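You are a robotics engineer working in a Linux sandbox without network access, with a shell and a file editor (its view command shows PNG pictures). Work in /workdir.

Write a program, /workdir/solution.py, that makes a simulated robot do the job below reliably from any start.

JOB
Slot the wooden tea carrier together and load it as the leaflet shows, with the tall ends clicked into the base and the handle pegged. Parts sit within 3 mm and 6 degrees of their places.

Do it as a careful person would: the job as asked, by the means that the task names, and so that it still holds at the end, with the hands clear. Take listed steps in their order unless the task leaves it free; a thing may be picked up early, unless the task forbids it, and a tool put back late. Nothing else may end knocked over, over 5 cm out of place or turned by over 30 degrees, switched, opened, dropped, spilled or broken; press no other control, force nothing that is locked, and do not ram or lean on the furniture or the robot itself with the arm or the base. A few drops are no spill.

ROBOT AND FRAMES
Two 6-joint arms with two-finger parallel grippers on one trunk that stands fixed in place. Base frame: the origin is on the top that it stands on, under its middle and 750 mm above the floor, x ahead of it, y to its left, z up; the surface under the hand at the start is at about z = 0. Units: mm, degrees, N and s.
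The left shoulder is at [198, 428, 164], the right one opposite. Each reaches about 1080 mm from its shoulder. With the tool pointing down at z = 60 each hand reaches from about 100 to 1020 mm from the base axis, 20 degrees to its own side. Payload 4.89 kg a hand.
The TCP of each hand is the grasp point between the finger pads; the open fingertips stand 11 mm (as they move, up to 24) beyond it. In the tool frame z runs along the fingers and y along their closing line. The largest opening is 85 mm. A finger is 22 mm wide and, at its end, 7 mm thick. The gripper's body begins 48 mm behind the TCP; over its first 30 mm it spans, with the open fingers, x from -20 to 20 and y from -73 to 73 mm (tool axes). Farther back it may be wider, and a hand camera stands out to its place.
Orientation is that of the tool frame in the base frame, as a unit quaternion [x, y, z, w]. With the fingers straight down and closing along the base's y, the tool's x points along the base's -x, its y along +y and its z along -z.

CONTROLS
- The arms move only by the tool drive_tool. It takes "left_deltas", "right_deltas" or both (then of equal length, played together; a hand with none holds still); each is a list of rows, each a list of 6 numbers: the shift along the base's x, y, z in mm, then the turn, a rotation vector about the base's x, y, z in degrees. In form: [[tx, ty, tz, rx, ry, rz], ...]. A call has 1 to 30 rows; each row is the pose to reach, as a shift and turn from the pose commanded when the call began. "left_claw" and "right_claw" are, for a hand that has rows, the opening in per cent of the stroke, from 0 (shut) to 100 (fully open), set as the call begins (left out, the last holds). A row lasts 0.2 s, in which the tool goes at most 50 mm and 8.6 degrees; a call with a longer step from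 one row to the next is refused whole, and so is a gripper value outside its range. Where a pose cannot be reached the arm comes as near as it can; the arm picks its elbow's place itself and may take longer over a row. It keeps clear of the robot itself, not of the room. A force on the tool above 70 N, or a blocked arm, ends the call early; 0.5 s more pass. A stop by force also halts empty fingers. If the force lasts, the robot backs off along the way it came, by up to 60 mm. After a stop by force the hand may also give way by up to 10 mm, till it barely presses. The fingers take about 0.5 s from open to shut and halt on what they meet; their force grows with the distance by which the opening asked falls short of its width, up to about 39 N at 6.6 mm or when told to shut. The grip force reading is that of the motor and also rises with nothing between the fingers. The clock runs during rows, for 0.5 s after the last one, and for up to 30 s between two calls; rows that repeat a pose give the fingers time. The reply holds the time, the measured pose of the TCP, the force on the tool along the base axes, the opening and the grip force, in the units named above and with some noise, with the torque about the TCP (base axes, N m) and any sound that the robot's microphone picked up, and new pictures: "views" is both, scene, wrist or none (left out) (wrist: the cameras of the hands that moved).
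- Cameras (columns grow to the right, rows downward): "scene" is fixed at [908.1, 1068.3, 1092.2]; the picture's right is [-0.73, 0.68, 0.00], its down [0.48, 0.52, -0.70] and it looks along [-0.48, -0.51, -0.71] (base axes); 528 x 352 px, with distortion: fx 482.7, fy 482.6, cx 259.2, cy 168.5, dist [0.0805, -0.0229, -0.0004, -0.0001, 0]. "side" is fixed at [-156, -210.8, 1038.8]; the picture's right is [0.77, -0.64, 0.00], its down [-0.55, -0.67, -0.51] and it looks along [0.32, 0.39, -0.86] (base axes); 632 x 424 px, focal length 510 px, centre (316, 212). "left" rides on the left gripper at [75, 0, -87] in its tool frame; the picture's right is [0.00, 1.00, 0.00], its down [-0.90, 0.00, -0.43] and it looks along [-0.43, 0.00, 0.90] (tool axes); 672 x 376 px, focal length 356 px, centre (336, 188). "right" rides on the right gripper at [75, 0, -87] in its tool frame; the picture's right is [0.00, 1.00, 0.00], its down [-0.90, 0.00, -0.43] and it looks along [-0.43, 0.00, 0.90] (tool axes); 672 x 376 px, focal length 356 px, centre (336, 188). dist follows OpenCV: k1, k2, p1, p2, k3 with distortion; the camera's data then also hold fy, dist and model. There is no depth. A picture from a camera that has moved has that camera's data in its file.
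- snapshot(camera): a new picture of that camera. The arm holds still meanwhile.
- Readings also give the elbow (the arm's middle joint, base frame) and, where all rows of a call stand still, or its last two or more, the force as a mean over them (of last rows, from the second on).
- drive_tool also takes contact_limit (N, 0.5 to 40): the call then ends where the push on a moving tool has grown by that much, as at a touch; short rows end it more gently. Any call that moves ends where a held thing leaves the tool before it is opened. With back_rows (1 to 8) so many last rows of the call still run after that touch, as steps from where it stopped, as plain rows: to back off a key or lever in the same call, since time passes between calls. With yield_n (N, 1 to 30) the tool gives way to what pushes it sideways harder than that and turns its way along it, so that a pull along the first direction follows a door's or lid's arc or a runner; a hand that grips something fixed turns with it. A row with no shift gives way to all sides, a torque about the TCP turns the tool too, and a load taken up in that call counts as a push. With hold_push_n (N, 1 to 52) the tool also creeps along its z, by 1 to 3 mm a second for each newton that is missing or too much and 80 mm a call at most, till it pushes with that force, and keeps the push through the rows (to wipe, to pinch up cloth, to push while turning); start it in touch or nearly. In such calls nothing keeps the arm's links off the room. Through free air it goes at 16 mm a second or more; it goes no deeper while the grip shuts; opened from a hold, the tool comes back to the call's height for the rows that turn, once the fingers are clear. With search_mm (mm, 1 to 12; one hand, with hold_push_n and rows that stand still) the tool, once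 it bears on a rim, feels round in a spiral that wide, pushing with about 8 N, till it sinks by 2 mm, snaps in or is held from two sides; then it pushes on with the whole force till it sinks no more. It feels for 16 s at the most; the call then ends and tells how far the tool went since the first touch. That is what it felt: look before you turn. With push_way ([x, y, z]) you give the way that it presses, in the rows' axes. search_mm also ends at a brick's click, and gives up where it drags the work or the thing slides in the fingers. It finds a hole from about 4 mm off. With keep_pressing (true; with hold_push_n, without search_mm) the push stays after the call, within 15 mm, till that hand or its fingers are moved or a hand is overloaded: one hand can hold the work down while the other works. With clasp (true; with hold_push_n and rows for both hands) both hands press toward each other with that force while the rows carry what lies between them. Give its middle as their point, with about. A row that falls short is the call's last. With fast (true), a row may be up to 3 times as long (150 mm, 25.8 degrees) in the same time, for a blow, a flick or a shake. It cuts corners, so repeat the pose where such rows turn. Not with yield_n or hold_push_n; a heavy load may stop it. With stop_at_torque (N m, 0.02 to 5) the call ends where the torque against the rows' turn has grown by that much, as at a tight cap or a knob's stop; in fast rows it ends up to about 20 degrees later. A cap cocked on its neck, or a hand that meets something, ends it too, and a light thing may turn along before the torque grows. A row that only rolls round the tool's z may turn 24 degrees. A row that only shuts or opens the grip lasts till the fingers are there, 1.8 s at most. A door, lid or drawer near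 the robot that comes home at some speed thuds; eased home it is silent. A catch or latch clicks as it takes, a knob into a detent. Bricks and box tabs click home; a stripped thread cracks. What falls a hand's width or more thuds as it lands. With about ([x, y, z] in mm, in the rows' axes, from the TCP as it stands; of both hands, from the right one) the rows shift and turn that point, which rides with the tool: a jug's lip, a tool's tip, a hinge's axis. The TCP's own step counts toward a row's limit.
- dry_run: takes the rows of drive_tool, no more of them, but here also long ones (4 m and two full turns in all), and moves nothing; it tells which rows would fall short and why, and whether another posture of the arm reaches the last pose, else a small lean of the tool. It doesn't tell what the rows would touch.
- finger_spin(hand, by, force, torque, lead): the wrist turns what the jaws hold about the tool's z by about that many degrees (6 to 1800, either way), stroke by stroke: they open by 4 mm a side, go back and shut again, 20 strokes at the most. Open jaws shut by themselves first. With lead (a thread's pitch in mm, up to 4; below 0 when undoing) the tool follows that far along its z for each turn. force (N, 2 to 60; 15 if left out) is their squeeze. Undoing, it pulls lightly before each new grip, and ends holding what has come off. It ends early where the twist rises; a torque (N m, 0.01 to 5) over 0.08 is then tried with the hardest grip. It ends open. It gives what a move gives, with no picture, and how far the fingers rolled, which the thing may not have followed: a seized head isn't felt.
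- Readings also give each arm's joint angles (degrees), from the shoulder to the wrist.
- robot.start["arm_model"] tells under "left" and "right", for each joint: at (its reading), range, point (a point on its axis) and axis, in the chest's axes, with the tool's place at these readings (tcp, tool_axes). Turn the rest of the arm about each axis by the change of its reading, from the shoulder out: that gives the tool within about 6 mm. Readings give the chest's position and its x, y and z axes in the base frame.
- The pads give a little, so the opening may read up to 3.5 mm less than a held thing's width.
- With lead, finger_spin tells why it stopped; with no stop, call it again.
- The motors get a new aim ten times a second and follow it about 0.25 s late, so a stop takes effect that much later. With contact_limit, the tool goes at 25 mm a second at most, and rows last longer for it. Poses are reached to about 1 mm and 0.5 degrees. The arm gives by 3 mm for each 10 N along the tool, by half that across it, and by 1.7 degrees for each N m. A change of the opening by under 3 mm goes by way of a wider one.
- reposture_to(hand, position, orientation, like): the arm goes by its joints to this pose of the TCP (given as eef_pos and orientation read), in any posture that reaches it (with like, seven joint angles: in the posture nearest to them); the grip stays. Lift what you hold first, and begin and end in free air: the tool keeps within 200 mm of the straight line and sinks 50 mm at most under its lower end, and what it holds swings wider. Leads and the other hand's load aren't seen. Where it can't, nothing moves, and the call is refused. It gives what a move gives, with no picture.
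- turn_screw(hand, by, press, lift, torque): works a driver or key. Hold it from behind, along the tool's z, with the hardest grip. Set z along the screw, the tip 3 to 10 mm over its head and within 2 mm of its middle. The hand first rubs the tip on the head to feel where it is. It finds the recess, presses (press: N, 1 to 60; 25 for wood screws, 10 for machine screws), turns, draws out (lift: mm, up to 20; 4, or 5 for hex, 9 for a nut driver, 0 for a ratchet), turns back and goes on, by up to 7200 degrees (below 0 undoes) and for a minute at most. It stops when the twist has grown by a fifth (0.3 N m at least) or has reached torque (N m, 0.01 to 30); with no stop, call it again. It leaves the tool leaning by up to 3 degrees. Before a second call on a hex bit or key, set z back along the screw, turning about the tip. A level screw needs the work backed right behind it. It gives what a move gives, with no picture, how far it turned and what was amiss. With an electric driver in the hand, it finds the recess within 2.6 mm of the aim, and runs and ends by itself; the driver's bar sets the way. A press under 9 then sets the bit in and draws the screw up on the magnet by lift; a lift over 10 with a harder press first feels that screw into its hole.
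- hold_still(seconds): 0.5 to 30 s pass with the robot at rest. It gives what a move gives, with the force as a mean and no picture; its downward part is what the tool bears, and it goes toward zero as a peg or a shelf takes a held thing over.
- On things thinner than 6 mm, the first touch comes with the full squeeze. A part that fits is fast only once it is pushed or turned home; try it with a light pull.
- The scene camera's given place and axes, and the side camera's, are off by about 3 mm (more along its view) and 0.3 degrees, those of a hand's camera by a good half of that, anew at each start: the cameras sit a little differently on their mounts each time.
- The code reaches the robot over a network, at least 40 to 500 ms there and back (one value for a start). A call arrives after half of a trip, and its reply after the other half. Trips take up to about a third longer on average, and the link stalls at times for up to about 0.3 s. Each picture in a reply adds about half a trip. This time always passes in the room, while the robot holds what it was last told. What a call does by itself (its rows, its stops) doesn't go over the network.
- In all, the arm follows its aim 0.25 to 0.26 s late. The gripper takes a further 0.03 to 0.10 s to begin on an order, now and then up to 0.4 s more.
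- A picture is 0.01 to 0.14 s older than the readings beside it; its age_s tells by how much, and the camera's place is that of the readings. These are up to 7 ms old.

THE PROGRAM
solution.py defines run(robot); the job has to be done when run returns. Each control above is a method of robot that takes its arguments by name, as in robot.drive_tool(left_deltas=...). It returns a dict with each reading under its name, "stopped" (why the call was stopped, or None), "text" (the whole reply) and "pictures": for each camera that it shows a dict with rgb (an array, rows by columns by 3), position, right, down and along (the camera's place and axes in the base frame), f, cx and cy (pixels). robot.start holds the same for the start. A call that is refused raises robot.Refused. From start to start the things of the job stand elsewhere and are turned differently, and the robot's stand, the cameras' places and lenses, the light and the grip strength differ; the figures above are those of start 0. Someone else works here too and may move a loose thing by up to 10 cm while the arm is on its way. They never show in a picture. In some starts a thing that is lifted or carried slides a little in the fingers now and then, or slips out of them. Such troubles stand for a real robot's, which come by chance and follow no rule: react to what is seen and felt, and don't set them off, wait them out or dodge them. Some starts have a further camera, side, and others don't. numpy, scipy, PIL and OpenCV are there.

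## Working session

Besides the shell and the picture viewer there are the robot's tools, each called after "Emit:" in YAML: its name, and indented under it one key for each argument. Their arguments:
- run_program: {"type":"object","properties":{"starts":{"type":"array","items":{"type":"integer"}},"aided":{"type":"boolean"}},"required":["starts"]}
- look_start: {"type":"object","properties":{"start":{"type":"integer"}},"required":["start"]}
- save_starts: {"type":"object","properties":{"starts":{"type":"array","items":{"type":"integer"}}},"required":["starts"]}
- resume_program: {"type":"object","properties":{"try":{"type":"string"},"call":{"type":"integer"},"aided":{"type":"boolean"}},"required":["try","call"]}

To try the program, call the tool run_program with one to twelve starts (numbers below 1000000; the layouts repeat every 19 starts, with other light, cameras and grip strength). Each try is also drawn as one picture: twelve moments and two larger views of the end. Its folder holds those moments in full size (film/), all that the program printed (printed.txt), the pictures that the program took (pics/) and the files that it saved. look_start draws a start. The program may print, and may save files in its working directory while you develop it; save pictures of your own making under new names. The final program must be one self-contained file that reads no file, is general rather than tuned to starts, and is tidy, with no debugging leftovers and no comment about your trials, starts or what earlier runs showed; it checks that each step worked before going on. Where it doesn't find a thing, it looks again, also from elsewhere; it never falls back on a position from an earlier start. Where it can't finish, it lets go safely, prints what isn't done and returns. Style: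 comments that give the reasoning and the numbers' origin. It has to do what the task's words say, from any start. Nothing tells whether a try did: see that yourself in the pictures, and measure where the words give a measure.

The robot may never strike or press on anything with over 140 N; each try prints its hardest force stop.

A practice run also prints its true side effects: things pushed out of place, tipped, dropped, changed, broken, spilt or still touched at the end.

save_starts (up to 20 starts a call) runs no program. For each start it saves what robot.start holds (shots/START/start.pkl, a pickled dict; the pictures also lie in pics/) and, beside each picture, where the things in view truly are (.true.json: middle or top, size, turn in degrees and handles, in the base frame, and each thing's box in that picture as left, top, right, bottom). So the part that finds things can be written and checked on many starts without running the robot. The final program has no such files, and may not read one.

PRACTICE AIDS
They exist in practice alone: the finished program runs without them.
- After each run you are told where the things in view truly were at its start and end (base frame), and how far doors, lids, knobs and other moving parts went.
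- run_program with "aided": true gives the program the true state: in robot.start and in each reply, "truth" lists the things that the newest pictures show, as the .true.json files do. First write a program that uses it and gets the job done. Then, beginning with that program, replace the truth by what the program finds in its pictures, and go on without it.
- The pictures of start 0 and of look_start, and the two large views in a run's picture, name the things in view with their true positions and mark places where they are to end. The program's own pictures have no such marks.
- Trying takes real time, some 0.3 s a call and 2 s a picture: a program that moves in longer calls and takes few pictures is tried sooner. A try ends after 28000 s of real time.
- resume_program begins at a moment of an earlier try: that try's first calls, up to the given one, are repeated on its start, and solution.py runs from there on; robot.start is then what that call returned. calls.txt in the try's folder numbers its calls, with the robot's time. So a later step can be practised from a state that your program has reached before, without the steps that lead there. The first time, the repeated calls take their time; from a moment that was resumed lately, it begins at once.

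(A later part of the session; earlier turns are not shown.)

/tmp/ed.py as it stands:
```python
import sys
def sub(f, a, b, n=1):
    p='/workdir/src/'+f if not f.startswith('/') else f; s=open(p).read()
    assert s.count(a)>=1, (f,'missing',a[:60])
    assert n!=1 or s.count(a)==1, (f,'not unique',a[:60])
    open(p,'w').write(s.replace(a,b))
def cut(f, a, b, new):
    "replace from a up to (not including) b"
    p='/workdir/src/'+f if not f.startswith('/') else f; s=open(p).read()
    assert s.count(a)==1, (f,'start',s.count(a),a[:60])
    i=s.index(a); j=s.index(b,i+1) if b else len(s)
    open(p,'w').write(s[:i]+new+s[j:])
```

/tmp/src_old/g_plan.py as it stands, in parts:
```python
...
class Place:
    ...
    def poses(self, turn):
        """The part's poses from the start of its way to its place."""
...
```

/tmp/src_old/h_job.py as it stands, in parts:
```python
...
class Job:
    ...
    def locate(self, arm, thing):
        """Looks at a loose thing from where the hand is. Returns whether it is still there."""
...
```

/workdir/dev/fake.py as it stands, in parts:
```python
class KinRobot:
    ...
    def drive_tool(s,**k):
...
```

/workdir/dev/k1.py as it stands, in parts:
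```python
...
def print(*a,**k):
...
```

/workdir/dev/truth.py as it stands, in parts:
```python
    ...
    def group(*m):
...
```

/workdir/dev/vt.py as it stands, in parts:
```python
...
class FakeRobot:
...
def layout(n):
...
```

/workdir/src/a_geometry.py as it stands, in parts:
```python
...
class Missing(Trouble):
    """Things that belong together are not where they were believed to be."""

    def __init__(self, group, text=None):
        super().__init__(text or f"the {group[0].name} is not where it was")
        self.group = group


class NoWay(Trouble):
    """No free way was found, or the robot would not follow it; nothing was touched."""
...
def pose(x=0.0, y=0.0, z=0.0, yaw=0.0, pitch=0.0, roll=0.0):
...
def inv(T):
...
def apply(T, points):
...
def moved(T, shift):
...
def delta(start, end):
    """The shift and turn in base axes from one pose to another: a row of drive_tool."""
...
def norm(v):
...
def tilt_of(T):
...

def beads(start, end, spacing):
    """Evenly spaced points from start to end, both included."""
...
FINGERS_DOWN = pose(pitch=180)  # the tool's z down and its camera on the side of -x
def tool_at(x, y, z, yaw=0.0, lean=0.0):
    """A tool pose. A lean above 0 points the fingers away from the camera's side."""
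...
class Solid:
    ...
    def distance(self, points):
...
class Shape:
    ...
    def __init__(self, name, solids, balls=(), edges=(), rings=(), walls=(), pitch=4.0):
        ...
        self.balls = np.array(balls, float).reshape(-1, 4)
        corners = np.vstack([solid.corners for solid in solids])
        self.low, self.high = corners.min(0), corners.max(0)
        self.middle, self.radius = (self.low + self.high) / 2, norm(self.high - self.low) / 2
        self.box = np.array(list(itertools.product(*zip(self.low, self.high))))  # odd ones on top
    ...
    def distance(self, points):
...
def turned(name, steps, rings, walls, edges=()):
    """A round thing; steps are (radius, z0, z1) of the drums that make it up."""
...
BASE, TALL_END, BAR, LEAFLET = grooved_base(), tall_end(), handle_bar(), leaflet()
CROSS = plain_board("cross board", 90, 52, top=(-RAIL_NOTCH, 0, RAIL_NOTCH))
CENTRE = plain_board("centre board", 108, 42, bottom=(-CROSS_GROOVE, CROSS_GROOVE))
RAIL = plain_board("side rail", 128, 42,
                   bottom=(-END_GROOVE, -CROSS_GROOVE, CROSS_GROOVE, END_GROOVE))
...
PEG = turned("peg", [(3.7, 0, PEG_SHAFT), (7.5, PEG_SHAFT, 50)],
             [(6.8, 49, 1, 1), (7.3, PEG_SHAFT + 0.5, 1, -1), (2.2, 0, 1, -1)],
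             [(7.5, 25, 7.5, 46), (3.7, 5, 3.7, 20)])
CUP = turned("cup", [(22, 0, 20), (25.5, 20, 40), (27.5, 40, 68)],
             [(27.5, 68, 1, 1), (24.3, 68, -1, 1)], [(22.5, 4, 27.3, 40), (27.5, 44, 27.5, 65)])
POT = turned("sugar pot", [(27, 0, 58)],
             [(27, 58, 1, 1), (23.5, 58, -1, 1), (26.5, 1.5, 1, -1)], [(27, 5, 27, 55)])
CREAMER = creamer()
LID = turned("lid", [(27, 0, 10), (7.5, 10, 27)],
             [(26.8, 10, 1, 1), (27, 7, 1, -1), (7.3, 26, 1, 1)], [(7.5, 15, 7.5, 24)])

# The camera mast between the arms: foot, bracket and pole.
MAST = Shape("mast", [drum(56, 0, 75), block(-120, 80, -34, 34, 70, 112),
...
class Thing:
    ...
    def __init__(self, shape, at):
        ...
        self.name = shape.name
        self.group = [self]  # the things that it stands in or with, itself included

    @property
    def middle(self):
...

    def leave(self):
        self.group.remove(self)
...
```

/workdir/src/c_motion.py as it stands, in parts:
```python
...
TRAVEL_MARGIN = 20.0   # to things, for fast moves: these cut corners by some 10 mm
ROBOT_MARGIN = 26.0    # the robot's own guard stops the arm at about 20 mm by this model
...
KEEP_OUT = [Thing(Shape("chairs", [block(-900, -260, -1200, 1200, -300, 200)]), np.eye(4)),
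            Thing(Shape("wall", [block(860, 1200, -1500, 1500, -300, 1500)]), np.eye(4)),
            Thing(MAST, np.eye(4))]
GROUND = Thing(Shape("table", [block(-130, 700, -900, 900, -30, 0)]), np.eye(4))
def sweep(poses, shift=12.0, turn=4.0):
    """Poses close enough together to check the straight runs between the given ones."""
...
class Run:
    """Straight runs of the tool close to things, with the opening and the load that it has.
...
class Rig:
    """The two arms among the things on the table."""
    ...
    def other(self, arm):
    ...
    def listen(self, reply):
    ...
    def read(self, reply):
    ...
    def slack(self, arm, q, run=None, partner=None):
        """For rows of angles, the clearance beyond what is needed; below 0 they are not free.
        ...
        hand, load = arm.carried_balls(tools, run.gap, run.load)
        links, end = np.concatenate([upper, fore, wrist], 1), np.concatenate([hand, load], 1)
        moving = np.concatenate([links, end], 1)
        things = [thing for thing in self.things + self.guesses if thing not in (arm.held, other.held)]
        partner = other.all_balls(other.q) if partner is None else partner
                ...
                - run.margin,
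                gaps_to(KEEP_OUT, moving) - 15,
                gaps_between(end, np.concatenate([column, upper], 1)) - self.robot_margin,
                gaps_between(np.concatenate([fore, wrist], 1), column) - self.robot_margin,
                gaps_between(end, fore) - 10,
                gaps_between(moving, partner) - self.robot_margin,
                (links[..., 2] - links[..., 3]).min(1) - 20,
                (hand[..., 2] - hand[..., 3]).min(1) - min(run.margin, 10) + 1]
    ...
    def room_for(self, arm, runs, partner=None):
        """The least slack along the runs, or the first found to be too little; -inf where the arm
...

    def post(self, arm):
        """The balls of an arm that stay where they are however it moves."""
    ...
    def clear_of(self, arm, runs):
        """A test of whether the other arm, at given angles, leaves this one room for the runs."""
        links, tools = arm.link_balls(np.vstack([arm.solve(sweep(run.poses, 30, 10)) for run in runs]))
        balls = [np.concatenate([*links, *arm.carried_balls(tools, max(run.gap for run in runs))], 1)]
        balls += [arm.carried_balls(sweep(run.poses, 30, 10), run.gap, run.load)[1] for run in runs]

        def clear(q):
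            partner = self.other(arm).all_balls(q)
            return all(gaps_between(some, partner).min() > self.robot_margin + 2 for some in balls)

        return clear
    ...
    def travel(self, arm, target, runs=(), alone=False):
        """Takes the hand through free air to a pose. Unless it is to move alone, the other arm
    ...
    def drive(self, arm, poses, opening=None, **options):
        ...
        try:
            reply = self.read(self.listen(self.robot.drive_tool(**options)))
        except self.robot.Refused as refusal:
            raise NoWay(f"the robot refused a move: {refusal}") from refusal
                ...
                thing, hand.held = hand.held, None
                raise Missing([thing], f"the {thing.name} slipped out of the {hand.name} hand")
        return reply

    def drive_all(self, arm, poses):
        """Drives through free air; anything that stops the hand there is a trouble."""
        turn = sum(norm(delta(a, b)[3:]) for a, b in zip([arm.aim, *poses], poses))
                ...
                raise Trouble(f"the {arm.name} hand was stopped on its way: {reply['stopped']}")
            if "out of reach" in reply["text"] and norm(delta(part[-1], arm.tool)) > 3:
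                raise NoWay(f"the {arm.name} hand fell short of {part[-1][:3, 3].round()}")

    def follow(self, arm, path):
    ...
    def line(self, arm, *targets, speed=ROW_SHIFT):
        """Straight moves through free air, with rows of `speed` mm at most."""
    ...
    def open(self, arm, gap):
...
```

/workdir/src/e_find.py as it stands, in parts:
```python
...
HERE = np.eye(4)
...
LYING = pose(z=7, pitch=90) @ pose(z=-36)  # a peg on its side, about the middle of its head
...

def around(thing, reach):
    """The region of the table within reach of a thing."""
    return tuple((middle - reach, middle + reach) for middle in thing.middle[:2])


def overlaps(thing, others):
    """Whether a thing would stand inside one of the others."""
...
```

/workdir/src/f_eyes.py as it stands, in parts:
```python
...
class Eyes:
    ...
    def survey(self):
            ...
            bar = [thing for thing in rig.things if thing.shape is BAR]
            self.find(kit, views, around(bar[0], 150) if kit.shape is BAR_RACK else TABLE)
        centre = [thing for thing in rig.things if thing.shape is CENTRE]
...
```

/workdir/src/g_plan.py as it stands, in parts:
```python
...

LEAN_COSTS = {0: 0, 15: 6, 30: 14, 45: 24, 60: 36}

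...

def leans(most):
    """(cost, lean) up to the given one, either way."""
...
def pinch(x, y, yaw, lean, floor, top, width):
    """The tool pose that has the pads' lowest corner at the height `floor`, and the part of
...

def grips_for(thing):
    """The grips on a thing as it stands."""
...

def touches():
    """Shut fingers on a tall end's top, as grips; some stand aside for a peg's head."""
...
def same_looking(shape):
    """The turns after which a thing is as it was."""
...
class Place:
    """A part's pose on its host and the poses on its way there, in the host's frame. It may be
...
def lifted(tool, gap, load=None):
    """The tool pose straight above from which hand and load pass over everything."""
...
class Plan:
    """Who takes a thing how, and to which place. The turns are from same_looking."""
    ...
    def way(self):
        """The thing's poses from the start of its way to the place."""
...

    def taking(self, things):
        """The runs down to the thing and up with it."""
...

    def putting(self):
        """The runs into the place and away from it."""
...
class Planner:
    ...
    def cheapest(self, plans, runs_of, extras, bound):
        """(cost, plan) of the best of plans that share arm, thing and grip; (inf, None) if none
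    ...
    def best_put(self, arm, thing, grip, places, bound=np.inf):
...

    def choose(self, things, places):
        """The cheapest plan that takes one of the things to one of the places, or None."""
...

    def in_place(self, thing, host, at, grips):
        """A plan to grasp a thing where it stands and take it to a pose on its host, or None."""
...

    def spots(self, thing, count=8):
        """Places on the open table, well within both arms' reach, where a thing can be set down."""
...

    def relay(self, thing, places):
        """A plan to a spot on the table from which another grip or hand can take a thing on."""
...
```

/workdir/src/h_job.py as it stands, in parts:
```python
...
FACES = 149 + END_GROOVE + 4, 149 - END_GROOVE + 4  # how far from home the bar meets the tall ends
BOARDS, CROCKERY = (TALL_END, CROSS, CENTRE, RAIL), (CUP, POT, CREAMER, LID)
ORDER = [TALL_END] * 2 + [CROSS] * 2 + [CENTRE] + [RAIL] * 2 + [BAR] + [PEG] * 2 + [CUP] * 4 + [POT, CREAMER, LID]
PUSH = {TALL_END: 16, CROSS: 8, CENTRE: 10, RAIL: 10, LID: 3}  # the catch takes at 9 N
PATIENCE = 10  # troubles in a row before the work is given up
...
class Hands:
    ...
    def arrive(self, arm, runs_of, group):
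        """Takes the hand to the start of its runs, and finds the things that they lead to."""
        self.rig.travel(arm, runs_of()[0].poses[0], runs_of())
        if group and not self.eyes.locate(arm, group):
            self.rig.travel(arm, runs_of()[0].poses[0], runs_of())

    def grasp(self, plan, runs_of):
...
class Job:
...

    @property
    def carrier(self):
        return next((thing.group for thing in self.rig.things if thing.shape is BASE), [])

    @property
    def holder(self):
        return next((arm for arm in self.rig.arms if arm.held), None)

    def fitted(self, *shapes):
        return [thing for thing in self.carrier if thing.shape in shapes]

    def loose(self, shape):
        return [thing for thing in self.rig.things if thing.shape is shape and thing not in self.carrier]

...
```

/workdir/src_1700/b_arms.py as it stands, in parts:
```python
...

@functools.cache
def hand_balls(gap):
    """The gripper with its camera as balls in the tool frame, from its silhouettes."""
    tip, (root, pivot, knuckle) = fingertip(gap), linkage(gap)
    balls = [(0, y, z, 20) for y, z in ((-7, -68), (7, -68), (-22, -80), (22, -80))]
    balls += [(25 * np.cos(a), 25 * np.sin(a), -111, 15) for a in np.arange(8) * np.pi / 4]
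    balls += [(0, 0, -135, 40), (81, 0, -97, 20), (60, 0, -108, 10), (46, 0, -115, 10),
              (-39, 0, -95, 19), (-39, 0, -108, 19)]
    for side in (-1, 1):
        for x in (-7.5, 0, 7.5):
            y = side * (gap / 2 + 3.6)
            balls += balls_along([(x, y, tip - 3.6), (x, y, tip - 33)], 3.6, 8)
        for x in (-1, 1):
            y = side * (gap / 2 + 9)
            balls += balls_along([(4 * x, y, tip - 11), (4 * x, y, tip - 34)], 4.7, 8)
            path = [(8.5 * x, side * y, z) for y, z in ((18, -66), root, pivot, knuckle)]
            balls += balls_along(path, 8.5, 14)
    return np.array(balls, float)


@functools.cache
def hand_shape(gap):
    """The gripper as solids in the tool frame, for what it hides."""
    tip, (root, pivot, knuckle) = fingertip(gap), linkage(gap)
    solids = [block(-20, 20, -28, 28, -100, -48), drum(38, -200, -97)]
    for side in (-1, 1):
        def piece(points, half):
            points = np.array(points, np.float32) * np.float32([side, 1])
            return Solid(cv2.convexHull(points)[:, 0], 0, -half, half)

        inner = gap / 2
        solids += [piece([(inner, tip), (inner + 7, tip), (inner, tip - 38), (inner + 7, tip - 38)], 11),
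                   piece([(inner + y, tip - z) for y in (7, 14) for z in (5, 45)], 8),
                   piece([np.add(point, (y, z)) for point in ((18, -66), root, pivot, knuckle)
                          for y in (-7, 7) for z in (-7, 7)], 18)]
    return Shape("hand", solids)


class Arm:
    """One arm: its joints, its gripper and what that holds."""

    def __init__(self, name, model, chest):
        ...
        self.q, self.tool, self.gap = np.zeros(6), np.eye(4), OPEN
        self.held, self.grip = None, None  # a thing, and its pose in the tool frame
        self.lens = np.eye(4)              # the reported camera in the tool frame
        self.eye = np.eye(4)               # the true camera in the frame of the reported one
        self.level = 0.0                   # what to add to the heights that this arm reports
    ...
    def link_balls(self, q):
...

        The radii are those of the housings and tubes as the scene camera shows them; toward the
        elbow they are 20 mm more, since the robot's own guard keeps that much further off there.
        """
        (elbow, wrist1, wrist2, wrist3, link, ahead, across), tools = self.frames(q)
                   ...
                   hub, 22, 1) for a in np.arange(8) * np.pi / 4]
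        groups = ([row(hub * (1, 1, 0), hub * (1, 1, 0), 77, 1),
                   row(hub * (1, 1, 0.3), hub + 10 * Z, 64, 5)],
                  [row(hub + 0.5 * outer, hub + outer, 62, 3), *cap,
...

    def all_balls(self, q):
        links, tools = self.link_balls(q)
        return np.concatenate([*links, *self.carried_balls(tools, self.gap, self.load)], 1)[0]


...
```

```bash
cd /workdir; cp -r src src_1800; cat > /tmp/e1.py <<'EOF'
exec(open('/workdir/dev/ed.py').read())
sub('b_arms.py','''        The radii are those of the housings and tubes as the scene camera shows them; toward the
        elbow they are 20 mm more, since the robot's own guard keeps that much further off there.
''','''        The radii are those of the housings and tubes as the scene camera shows them. Toward the
        elbow and the column's foot they are more, as the robot's own guard keeps further off there.
''')
sub('b_arms.py','row(hub * (1, 1, 0), hub * (1, 1, 0), 77, 1)','row(hub * (1, 1, 0), hub * (1, 1, 0.3), 77, 2)')
sub('b_arms.py','row(hub * (1, 1, 0.3), hub + 10 * Z, 64, 5)','row(hub * (1, 1, 0.5), hub + 10 * Z, 64, 4)')
sub('c_motion.py','''        links, end = np.concatenate([upper, fore, wrist], 1), np.concatenate([hand, load], 1)
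        moving = np.concatenate([links, end], 1)
''','''        links, end = np.concatenate([upper, fore, wrist], 1), np.concatenate([hand, load], 1)
        trunk = np.concatenate([column, upper], 1)
''')
sub('c_motion.py','''                gaps_to(KEEP_OUT, moving) - 15,
                gaps_between(end, np.concatenate([column, upper], 1)) - self.robot_margin,
                gaps_between(np.concatenate([fore, wrist], 1), column) - self.robot_margin,
                gaps_between(end, fore) - 10,
                gaps_between(moving, partner) - self.robot_margin,
''','''                gaps_to(KEEP_OUT, links) - 24,
                gaps_to(KEEP_OUT, end) - run.margin - 5,
                gaps_between(hand, trunk) - self.robot_margin,
                gaps_between(np.concatenate([fore, wrist], 1), column) - self.robot_margin,
                gaps_between(end, fore) - 10,
                gaps_between(np.concatenate([links, hand], 1), partner) - self.robot_margin,
                np.minimum(gaps_between(load, trunk), gaps_between(load, partner)) - run.margin - 5,
''')
sub('c_motion.py','''        balls = [np.concatenate([*links, *arm.carried_balls(tools, max(run.gap for run in runs))], 1)]
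        balls += [arm.carried_balls(sweep(run.poses, 30, 10), run.gap, run.load)[1] for run in runs]

        def clear(q):
            partner = self.other(arm).all_balls(q)
            return all(gaps_between(some, partner).min() > self.robot_margin + 2 for some in balls)
''','''        body = np.concatenate([*links, *arm.carried_balls(tools, max(run.gap for run in runs))], 1)
        loads = [arm.carried_balls(sweep(run.poses, 30, 10), run.gap, run.load)[1] for run in runs]

        def clear(q):
            partner = self.other(arm).all_balls(q)
            return (gaps_between(body, partner).min() > self.robot_margin + 2
                    and all(gaps_between(load, partner).min() > 9 for load in loads))
''')
sub('c_motion.py','''                raise Missing([thing], f"the {thing.name} slipped out of the {hand.name} hand")
        return reply
''','''                raise Missing([thing], f"the {thing.name} slipped out of the {hand.name} hand")
        if "out of reach" in reply["text"] and not reply["stopped"] and norm(delta(poses[-1], arm.tool)) > 3:
            raise NoWay(f"the {arm.name} hand fell short of {poses[-1][:3, 3].round()}")
        return reply
''')
sub('c_motion.py','''            if "out of reach" in reply["text"] and norm(delta(part[-1], arm.tool)) > 3:
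                raise NoWay(f"the {arm.name} hand fell short of {part[-1][:3, 3].round()}")
''','')
sub('h_job.py','''        self.rig.travel(arm, runs_of()[0].poses[0], runs_of())
        if group and not self.eyes.locate(arm, group):
            self.rig.travel(arm, runs_of()[0].poses[0], runs_of())
''','''        def start():
            return runs_of()[0].poses[0]

        self.rig.travel(arm, start(), runs_of())
        if group and (not self.eyes.locate(arm, group) or norm(delta(arm.tool, start())) > 15):
            self.rig.travel(arm, start(), runs_of())
''')
EOF
python3 /tmp/e1.py; cat > dev/kall.sh <<'EOF'
#!/bin/bash
# kinematic job on the given layouts, two at a time
cd /workdir; printf '%s\n' "$@" | OMP_NUM_THREADS=1 xargs -P2 -I{} sh -c 'timeout ${TMO:-200} python3 dev/k1.py {} 2>&1 | tail -3 | sed "s/ (T\[[^]]*\])//g" | cut -c1-900 || true'
EOF
chmod +x dev/kall.sh; dev/kall.sh 10 17 16 11
```

```text
17 49s calls 283 rows 2066 pics 110 tal:l tal:l cro:l cro:l cen:r sid:r sid:r han:r15 peg:l peg:l cup:l15 cup:l15 cup:l cup:l sug:r45>T sug:r15 cre:r15 lid:l
16 37s calls 279 rows 2054 pics 109 tal:l tal:l>[13.  7.  0.] tal:l15 cro:r cro:l15 cen:l sid:l sid:r han:l peg:l peg:r cup:r15 cup:r15 cup:r cup:l15 sug:l15 cre:r lid:l
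10 111s calls 248 rows 1727 pics 99 tal:l tal:l cro:l cro:l cen:r sid:r sid:r han:l peg:l peg:l cup:l15 cup:r15 cup:r cup:r sug:r15 cre:l <<Trouble: no hand can bring the lid to its place.>> <<Trouble: no hand can bring the lid to its place.>> <<Trouble: no hand can bring the lid to its place.>> <<Trouble: no hand can bring the lid to its place.>> <<Giving up: no hand can bring the lid to its place.>> <<Not done: lid not in its place.>>
11 119s calls 149 rows 1068 pics 53 tal:r tal:r>[-87.  33. -25.] tal:l cro:l cro:l cen:r sid:r sid:r han:l peg:l <<Trouble: no hand can bring the peg to its place.>> <<Trouble: no hand can bring the peg to its place.>> <<Trouble: no hand can bring the peg to its place.>> <<Trouble: no hand can bring the peg to its place.>> <<Giving up: no hand can bring the peg to its place.>> <<Not done: peg not in its place, cup not in its place, cup not in its place, cup not in its place, cup not in its place, sugar pot not in its place, creamer not in its place, lid not in its place.>>
```

```bash
cd /workdir; cat > dev/n1.py <<'EOF'
exec(open('/workdir/dev/off.py').read())
for n in range(19):
    rig=Rig(FakeRobot(n)); rig.things=layout(n)
    for t in rig.things:
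        d=min(norm(t.middle[:2]-a.hub[:2]) for a in rig.arms); m=norm(t.middle[:2])
        if t.shape.round and (d<150 or m<110):
            res=[]
            for arm in rig.arms:
                post=rig.post(rig.other(arm)); R=[]
                for g in grips_for(t):
                    plans=[Plan(arm,t,g,turn) for turn in same_looking(t.shape)]
                    q=arm.solve([p.grasp for p in plans]); ok=~np.isnan(q[:,0])
                    if not ok.any(): continue
                    rig.least_slack=lambda a:-100
                    s=np.min([rig.slack(arm,q[ok],r,post) for r in plans[0].taking(rig.things)],0)
                    for k in np.argsort(-s)[:3]:
                        p=plans[np.where(ok)[0][k]]
                        R.append((rig.room_for(arm,p.taking(rig.things),post),s[k],g.cost))
                res.append(np.round(max(R),1) if R else None)
            print(n,t.name,t.middle[:2].round(),round(d),round(m),*res)
EOF
python3 dev/n1.py
```

```text
0 lid [ 67. 560.] 141 564 [13.9 13.9 24. ] [-44.6 -44.6  36. ]
0 peg [191. 395.] 133 439 [ 9.  11.5 14. ] [16.2 16.2  6. ]
1 peg [ 97. 283.] 142 299 [24.7 24.7 24. ] [28.3 28.3 14. ]
2 peg [162. 319.] 144 357 [25.4 28.3 14. ] [28.3 28.3 14. ]
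5 sugar pot [ 110. -299.] 130 319 [21.  21.1  9. ] [ 4.8 10.4 34. ]
10 lid [ 65. 304.] 116 311 [-4.5 -2.5 24. ] [-0.6 -0.6  6. ]
11 cup [ -13. -108.] 320 109 [20.8 20.8 24. ] [20.9 20.9  9. ]
11 peg [105. 524.] 113 534 [-1.9 -1.3 24. ] [-35.2 -35.2  24. ]
12 cup [109. 282.] 146 302 [22.  22.6 34. ] [36. 36.  9.]
12 peg [181. 332.] 150 378 [28.4 28.4 24. ] [28.4 28.4 24. ]
13 cup [ 55. -85.] 335 101 [13.4 13.4  9. ] [13.5 13.5  0. ]
13 peg [38. 69.] 352 79 [5.5 5.5 6. ] [ 9.1  9.1 14. ]
14 lid [ 36. 101.] 320 107 [13.9 13.9 24. ] [13.9 13.9 24. ]
14 peg [197. 430.] 137 473 [ 5.2  5.2 14. ] [7.7 7.7 6. ]
16 cup [  84. -294.] 128 306 [18. 18.  9.] [ 5.8  8.1 46. ]
16 peg [  3. 283.] 148 283 [28.4 28.4 24. ] [27.8 27.8  6. ]
17 sugar pot [ 161. -499.] 128 525 [-18.8 -18.8  34. ] [ 2.7 10.6 34. ]
```

```bash
cd /workdir
cat > /tmp/e2.py <<'EOF'
exec(open('/workdir/dev/ed.py').read())
# ---- geometry
sub('a_geometry.py','''    """Things that belong together are not where they were believed to be."""

    def __init__(self, group, text=None):
        super().__init__(text or f"the {group[0].name} is not where it was")
        self.group = group
''','''    """Things that belong together are not where they were believed to be. They are likeliest
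    to be in `region`: near there, or near the places that they have passed."""

    def __init__(self, group, text=None, passed=()):
        super().__init__(text or f"the {group[0].name} is not where it was")
        self.group = group
        self.region = around([group[0].middle, *passed], 150)  # people move things by up to 100
''')
sub('a_geometry.py','''def beads(start, end, spacing):''','''def around(points, reach):
    """The ranges of x and y within reach of the points."""
    return tuple(zip(np.min(points, 0)[:2] - reach, np.max(points, 0)[:2] + reach))


def beads(start, end, spacing):''')
sub('a_geometry.py','''        corners = np.vstack([solid.corners for solid in solids])
        self.low, self.high = corners.min(0), corners.max(0)
''','''        self.corners = np.vstack([solid.corners for solid in solids])
        self.low, self.high = self.corners.min(0), self.corners.max(0)
''')
sub('a_geometry.py','''        self.group = [self]  # the things that it stands in or with, itself included
''','''        self.group = [self]  # the things that it stands in or with, itself included
        self.fallen = False  # whether it may lie any way up, and on anything
''')
sub('a_geometry.py','''    def leave(self):''','''    @property
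    def balls(self):
        return np.c_[apply(self.pose, self.shape.balls[:, :3]), self.shape.balls[:, 3]]

    def leave(self):''')
sub('a_geometry.py','''LID = turned(''','''LID = turned(''')
sub('a_geometry.py','''# The camera mast between''','''BOARDS, CROCKERY = (TALL_END, CROSS, CENTRE, RAIL), (CUP, POT, CREAMER, LID)

# The camera mast between''')
sub('h_job.py','''BOARDS, CROCKERY = (TALL_END, CROSS, CENTRE, RAIL), (CUP, POT, CREAMER, LID)
''','')
sub('e_find.py','''def around(thing, reach):
    """The region of the table within reach of a thing."""
    return tuple((middle - reach, middle + reach) for middle in thing.middle[:2])


''','')
sub('f_eyes.py','around(bar[0], 150)','around([bar[0].middle], 150)')
# ---- motion
sub('b_arms.py','''        self.held, self.grip = None, None  # a thing, and its pose in the tool frame
''','''        self.held, self.grip = None, None  # a thing, and its pose in the tool frame
        self.held_width = 0.0              # the opening when the fingers had shut on it
''')
sub('b_arms.py','''    def all_balls(self, q):
        links, tools = self.link_balls(q)
        return np.concatenate([*links, *self.carried_balls(tools, self.gap, self.load)], 1)[0]
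''','''    def hold(self, thing, grip):
        self.held, self.grip, self.held_width = thing, grip, self.gap

    def bare_balls(self, q, gap):
        """Balls of the whole arm without a load, for rows of angles."""
        links, tools = self.link_balls(q)
        return np.concatenate([*links, self.carried_balls(tools, gap)[0]], 1)

    def all_balls(self, q):
        return np.vstack([self.bare_balls(q, self.gap)[0], self.carried_balls(self.tools(q), 0, self.load)[1][0]])
''')
sub('c_motion.py','''        links, tools = arm.link_balls(np.vstack([arm.solve(sweep(run.poses, 30, 10)) for run in runs]))
        body = np.concatenate([*links, *arm.carried_balls(tools, max(run.gap for run in runs))], 1)
''','''        angles = np.vstack([arm.solve(sweep(run.poses, 30, 10)) for run in runs])
        body = arm.bare_balls(angles, max(run.gap for run in runs))
''')
cut('c_motion.py','''        try:
            reply = self.read(self.listen(self.robot.drive_tool(**options)))''','''        if "out of reach" in reply["text"] and not''','''        passed = [hand.held.middle for hand in self.arms if hand.held]
        try:
            reply = self.read(self.listen(self.robot.drive_tool(**options)))
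        except self.robot.Refused as refusal:
            raise NoWay(f"the robot refused a move: {refusal}") from refusal
        # Rows count from the pose last commanded. After a stop that is where the tool stands.
        arm.aim = poses[-1]
        if reply["stopped"] or "hold_push_n" in options or "out of reach" in reply["text"]:
            arm.aim = arm.tool
        for hand in self.arms:
            if hand.held and (hand.gap < 0.6 * hand.held_width or "left the tool" in str(reply["stopped"])):
                thing, hand.held = hand.held, None
                thing.fallen = True
                raise Missing([thing], f"the {thing.name} slipped out of the {hand.name} hand", passed)
''')
# ---- plan
cut('g_plan.py','LEAN_COSTS =','def leans(most)','''LEAN_COSTS = {0: 0, 15: 6, 30: 14, 45: 24, 60: 36, 75: 50}
SLANT = 50.0  # how far a hand goes along its fingers where it cannot come straight down


class Grip:
    """The tool's pose in a thing's frame, the width between the pads there, and the openings
    to come and to go with. The cheaper grips are preferred.

    With `slant` the hand comes along its fingers; with `inside` one of them goes into the thing.
    A `rough` grip does for picking up, but not for fitting.
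    """

    def __init__(self, cost, tool, width, come, go, slant=False, inside=False, rough=False):
        self.cost, self.tool, self.width, self.come, self.go = cost, tool, width, come, go
        self.slant, self.inside, self.rough = slant, inside, rough


''')
cut('g_plan.py','def grips_for(thing)','def touches()','''@functools.cache
def grips_for(shape):
    """The grips by which a part can be fitted."""
    def on_board(floor, places):
        return [Grip(cost + abs(x) / 4, pinch(x, 0, yaw, lean, floor, floor + 30, 8), 8, 24, 16)
                for x in places for yaw in (0, 180) for cost, lean in leans(30)]

    def on_wall(radius, top, width):
        """One finger inside. Its flat pad bridges the wall's curve, which adds 2.7 mm."""
        return [Grip(cost + extra, pinch(0, radius - width / 2, yaw, lean, top - depth, top, width),
                     width, 22, 13, inside=True)
                for extra, depth in ((0, 18), (3, 13)) for yaw in (0, 180) for cost, lean in leans(15)]

    def across(extra, floor, top, width, x=0, yaw=0):
        return [Grip(extra + cost, pinch(x, 0, yaw, lean, floor, top, width), width, width + 18, width + 9)
                for cost, lean in leans(60)]

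    def by_tips(floor, top, width):
        """Keeps the hand as far as can be from what stands behind the thing."""
        return [Grip(20 + cost, pinch(-5 * np.sign(lean), 0, 0, lean, floor, top, width), width,
                     width + 18, width + 9, slant=True) for cost, lean in leans(75) if abs(lean) >= 45]

    if shape is TALL_END:  # the pads bear above and below the window
        return on_board(94, [0])
    if shape is CROSS:     # the tips stay 8 mm above the rack
        return on_board(21, [0, -37, 37])
    if shape in (CENTRE, RAIL):
        return on_board(18, [0, -12, 12] + ([-76, 76] if shape is RAIL else []))
    if shape is BAR:       # by the 31 mm that stay outside the tall end, or by the middle
        return [Grip(cost + extra, pinch(x, 0, yaw, lean, floor, 14, 18), 18, 34, 28)
                for extra, floor in ((0, -2), (10, 2))  # on its rack, or on the table
                for x in (-137, 0) for yaw in (0, 180) for cost, lean in leans(30)]
    if shape is PEG:       # off the pads' middle, which else would rub on the tall end
        # A hand that takes a lying peg leans one way then, and the other way at the hole.
        lying = [Grip(40 + abs(lean - 45), inv(LYING) @ pinch(4, 0, yaw, side * lean, 1.5, 15, 15), 15, 30, 24)
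                 for yaw, side in ((0, -1), (180, 1)) for lean in (45, 35, 55)]
        return across(0, 27, 50, 15, -3) + across(0, 27, 50, 15, 3) + by_tips(27, 50, 15) + lying
    if shape is CUP:       # fingers round a cup would meet the tall end or the bar
        return on_wall(27.5, 68, 5.9) + across(10, 47, 68, 55) + by_tips(47, 68, 55)
    if shape is POT:
        return on_wall(27, 58, 6.2) + across(10, 37, 58, 54) + by_tips(37, 58, 54)
    if shape is CREAMER:   # beside the spout
        return [grip for yaw in (0, 180) for turn in (0, -22, 22, -44, 44)
                for grip in across(abs(turn) / 3, 53, 74, 43, yaw=yaw + turn)]
    return across(0, 12.5, 27, 15) + by_tips(12.5, 27, 15)


def hands_apart(shape, tool, gap):
    """(gap, grip, turn) for the proper grips that leave room for a hand that holds the thing
    at `tool` and then draws back; the cheapest first."""
    def swept(tools, opening):
        balls = hand_balls(round(opening))[::2]
        return np.vstack([np.c_[apply(T, balls[:, :3]), balls[:, 3]] for T in tools])[None]

    first = swept([tool, tool @ pose(z=-SLANT)], gap)
    options = [(gaps_between(first, swept([turn @ grip.tool], grip.come))[0], grip, turn)
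               for grip in grips_for(shape) for turn in same_looking(shape)[::3 if shape.round else 1]]
    return sorted((option for option in options if option[0] > ROBOT_MARGIN),
                  key=lambda option: option[1].cost - min(option[0], 50))


@functools.cache
def rough_grips(shape):
    """Grips from all sides, for a thing that has fallen. A site is a frame whose y is the line on
    which the pads shut, with the width there and how far the tips may reach past that line."""
    half, height = shape.high[0] - 12, 52 if shape is TALL_END else shape.high[2]
    if shape.round:
        waists = {CUP: ((52, 55), (14, 47)), POT: ((44, 54), (14, 54)), CREAMER: ((60, 43), (16, 53)),
                  LID: ((19, 15), (6, 54)), PEG: ((37, 15), (10, 7.4))}[shape]
        sites = [(pose(z=z, yaw=yaw), width, (9, 4)) for z, width in waists
                 for yaw in range(0, 180 if shape is CREAMER else 1, 30)]
    elif shape is BAR:
        sites = [(pose(x, 0, 7, roll=roll), width, (5,)) for x in (0, 70) for roll, width in ((0, 18), (90, 14))]
    else:  # one that lies flat offers only its edges, 8 mm high
        places = np.linspace(0, half, 4)
        sites = [(pose(x, 0, z), 8, (10,)) for x in places for z in (10, height - 10)]
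        sites += [(pose(x, 0, height / 2, roll=90), height, (2.5,)) for x in places]
        sites += [(pose(z=113, yaw=90), 48, (2.5,))] if shape is TALL_END else []
    grips = []
    for site, width, bites in sites:
        for yaw, lean, bite in itertools.product((0, 180), range(0, 360, 30), bites):
            tool, come = site @ tool_at(0, 0, 0, yaw, lean) @ pose(z=bite - fingertip(width)), width + 18
            balls = hand_balls(round(come))
            if np.min(shape.distance(apply(tool, balls[:, :3])) - balls[:, 3]) > 2:
                # What stands firm is set upright if it is held from its top; else it is handed over.
                upright = shape in (BAR, *CROCKERY) and tool[2, 2] < -0.4
                onward = 0 if upright else 20 if hands_apart(shape, tool, come) else 80
                cost = onward + 2 * (bites[0] - bite) + abs(site[0, 3]) / 10
                grips.append(Grip(cost, tool, width, come, come, rough=True))
    return grips


''')
cut('g_plan.py','''    @property
    def goal(self):''','''    @property
    def hold(self):''','''    @property
    def entry(self):
        """The tool's pose just short of the thing."""
        if self.grip.slant or self.thing.fallen:
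            return self.grasp @ pose(z=-SLANT)
        tips = apply(self.grasp, hand_balls(round(self.grip.come))[:, :3])[:, 2].min()
        return moved(self.grasp, (self.thing.balls[:, 2].max() + 18 - tips) * Z)

    @property
    def goal(self):
        return self.place.pose @ self.turn_out

''')
cut('g_plan.py','''    def taking(self, things):''','''    def putting(self):''','''    def taking(self, under):
        """The runs down to the thing and up with it, off the things under it."""
        thing, grip, tool, entry = self.thing, self.grip, self.grasp, self.entry
        load = thing.shape, inv(grip.tool)
        return [Run([lifted(entry, grip.come), entry, tool], grip.come,
                    gripped=[thing] if grip.inside or not thing.fallen else [], margin=1.5),
                Run([tool, entry, lifted(entry, grip.width, load)], grip.width, load, [thing], under, margin=1)]

''')
cut('g_plan.py','''    def choose(self, things, places):''','''    def in_place(''','''    def choose(self, things, places, bound=np.inf):
        """The cheapest plan that takes one of the things to one of the places, or None. Without
        places, it is a plan that just picks the thing up, by a rough grip."""
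        best, grips_of = None, rough_grips if places is None else grips_for
        under = {thing: self.rig.touching(thing) for thing in things}
        options = [(grip, thing) for thing in things for grip in grips_of(thing.shape)]
        for grip, thing in sorted(options, key=lambda option: option[0].cost):
            plans = [Plan(None, thing, grip, turn) for turn in same_looking(thing.shape)]
            slants = np.array([180 - tilt_of(plan.grasp) for plan in plans])
            extras = grip.cost + np.where(slants < 80, thing.fallen * slants / 4, np.inf)
            for arm in self.rig.arms if extras.min() < bound else ():
                cost, plan = self.cheapest([Plan(arm, thing, grip, plan.turn_in) for plan in plans],
                                           lambda plan: plan.taking(under[thing]), extras, bound)
                more, put = self.best_put(arm, thing, grip, places, bound - cost) if plan and places else (0, plan)
                if put:
                    plan.place, plan.turn_out = put.place, put.turn_out
                    bound, best = cost + more, plan
        return best

    def meeting(self, giver, grip, places):
        """Plans for one hand to hold its thing out in free air, and for the other to take it from
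        there to one of the places; or None."""
        rig, taker, thing, own = self.rig, self.rig.other(giver), giver.held, inv(giver.grip)
        poses = np.tile(np.eye(4), (6000, 1, 1))
        poses[:, :3, :3] = Rotation.random(len(poses), rig.random).as_matrix()
        poses[:, :3, 3] = rig.random.uniform((230, -200, 270), (380, 200, 380), (len(poses), 3))
        poses = poses @ pose(*-thing.shape.middle)
        first = giver.solve(poses @ own)
        for _, proper, turn in hands_apart(thing.shape, own, grip.come)[:10]:
            take = self.best_put(taker, thing, proper, places)[1]
            if take is None:
                continue
            take.turn_in = turn
            second = taker.solve(poses @ turn @ proper.tool)
            # Both hands should point down as nearly as they can, with the wrists far from their ends.
            costs = (60 * np.maximum((poses @ own)[:, 2, 2], (poses @ turn @ proper.tool)[:, 2, 2])
                     + 0.1 * (np.abs(first[:, 5]) + np.abs(second[:, 5])) + 0.03 * norm(first - giver.q))
            for k in np.argsort(costs)[:min(40, np.isfinite(costs).sum())]:
                out, tool = poses[k] @ own, poses[k] @ turn @ proper.tool
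                giving = Run([out @ pose(z=-SLANT), out], grip.come, margin=TRAVEL_MARGIN)
                taking = Run([tool @ pose(z=-2 * SLANT), tool], proper.come, margin=TRAVEL_MARGIN)
                if (rig.room_for(giver, [giving], taker.bare_balls(second[k], proper.come)[0]) > 2
                        and rig.room_for(taker, [taking], giver.bare_balls(first[k], grip.come)[0]) > 2
                        and rig.slack(giver, first[k], partner=rig.post(taker))[0] > 10):
                    return Plan(giver, thing, grip, place=Place(GROUND, poses[k], [poses[k]])), take
        return None

''')
cut('g_plan.py','''    def spots(self, thing, count=8):''','''    def relay(''','''    def spots(self, thing, posture=HERE, count=8):
        """Places on the open table, well within both arms' reach, where a thing can be set down."""
        shape, rig = thing.shape, self.rig
        others = [other for other in rig.things + rig.guesses + KEEP_OUT if other is not thing]
        grid = np.array([(x, y, 0) for x in range(120, 581, 20) for y in range(-500, 601, 20)], float)
        near, far = np.sort([norm(grid[:, :2] - arm.hub[:2]) for arm in rig.arms], 0)
        reach = 0.2 * np.maximum(280 - near, 0) + 0.05 * np.maximum(far - 850, 0) + 0.01 * norm(grid - thing.middle)
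        posture = moved(posture, -np.r_[apply(posture, shape.middle)[:2], apply(posture, shape.corners)[:, 2].min()])
        some = shape.balls[::1 + len(shape.balls) // 24]
        places, drop = [], 4 if shape is BAR or tilt_of(posture) > 1 else 0  # the fingers may reach lower
        for yaw in [0] if len(same_looking(shape)) > 2 and tilt_of(posture) < 1 else range(0, 360, 45):
            centres = grid[:, None] + apply(pose(yaw=yaw) @ posture, some[:, :3])
            room = gaps_to(others, np.insert(centres, 3, some[:, 3], 2), 80)
            costs = np.where(room < 12, np.inf, 0.3 * np.maximum(70 - room, 0) + reach)
            for _ in range(count):
                k = costs.argmin()
                if np.isfinite(costs[k]):
                    at = pose(*grid[k], yaw) @ posture
                    places.append(Place(GROUND, at, [moved(at, 20 * Z)], costs[k], drop))
                    costs[norm(grid - grid[k]) < 110] = np.inf
        return places

''')
cut('g_plan.py','''    def relay(self, thing, places):''',None,'''    def relay(self, thing, places, bound):
        """A plan to a spot on the table from which another grip or hand can take a thing on."""
        spots, start = self.spots(thing), thing.pose
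        for _ in range(4):
            plan = self.choose([thing], spots, bound) if spots else None
            if plan is None:
                return None
            thing.pose = plan.goal
            onward = self.choose([thing], places, bound)
            thing.pose = start
            if onward:
                return plan
            spots.remove(plan.place)
        return None

    def ways_up(self, things, places, bound):
        """Yields plans, or None, to take one of the things toward one of the places: the simplest
        first, and what has fallen before the rest, since it may be in the way."""
        for thing in (thing for thing in things if thing.fallen):
            yield self.choose([thing], places, bound)
            yield self.choose([thing], None, bound)
        standing = [thing for thing in things if not thing.fallen]
        yield self.choose(standing, places, bound)
        yield from (self.relay(thing, places, bound) for thing in standing if thing.shape not in BOARDS)

    def ways_down(self, arm, grip, places, tries):
        """Yields lists of plans, or None, for the held thing: to one of the places, else back on
        its rack or on the table to be taken anew, else to the other hand. At last it is just laid
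        down with the fingers pointing at the table."""
        def put(places):
            plan = self.best_put(arm, thing, grip, places)[1] if places else None
            return plan and [plan]

        thing = arm.held
        if tries < 2 and not grip.rough:
            yield put(places)
        if abs(grip.tool[2, 1]) < 0.5:  # else one finger would be under it
            yield put(self.slots(thing))
            yield put([] if thing.shape in BOARDS else self.spots(thing))
        if tries < 4 and places:
            yield self.meeting(arm, grip, places)
        yield put(self.spots(thing, FINGERS_DOWN @ arm.grip))
''')
sub('c_motion.py','''    def post(self, arm):''','''    def touching(self, thing):
        """A thing and those that it stands on or leans against."""
        return [other for other in self.things if gaps_to([other], thing.balls[None])[0] < 4]

    def post(self, arm):''')
EOF
python3 /tmp/e2.py
```

```text
(no output)
```

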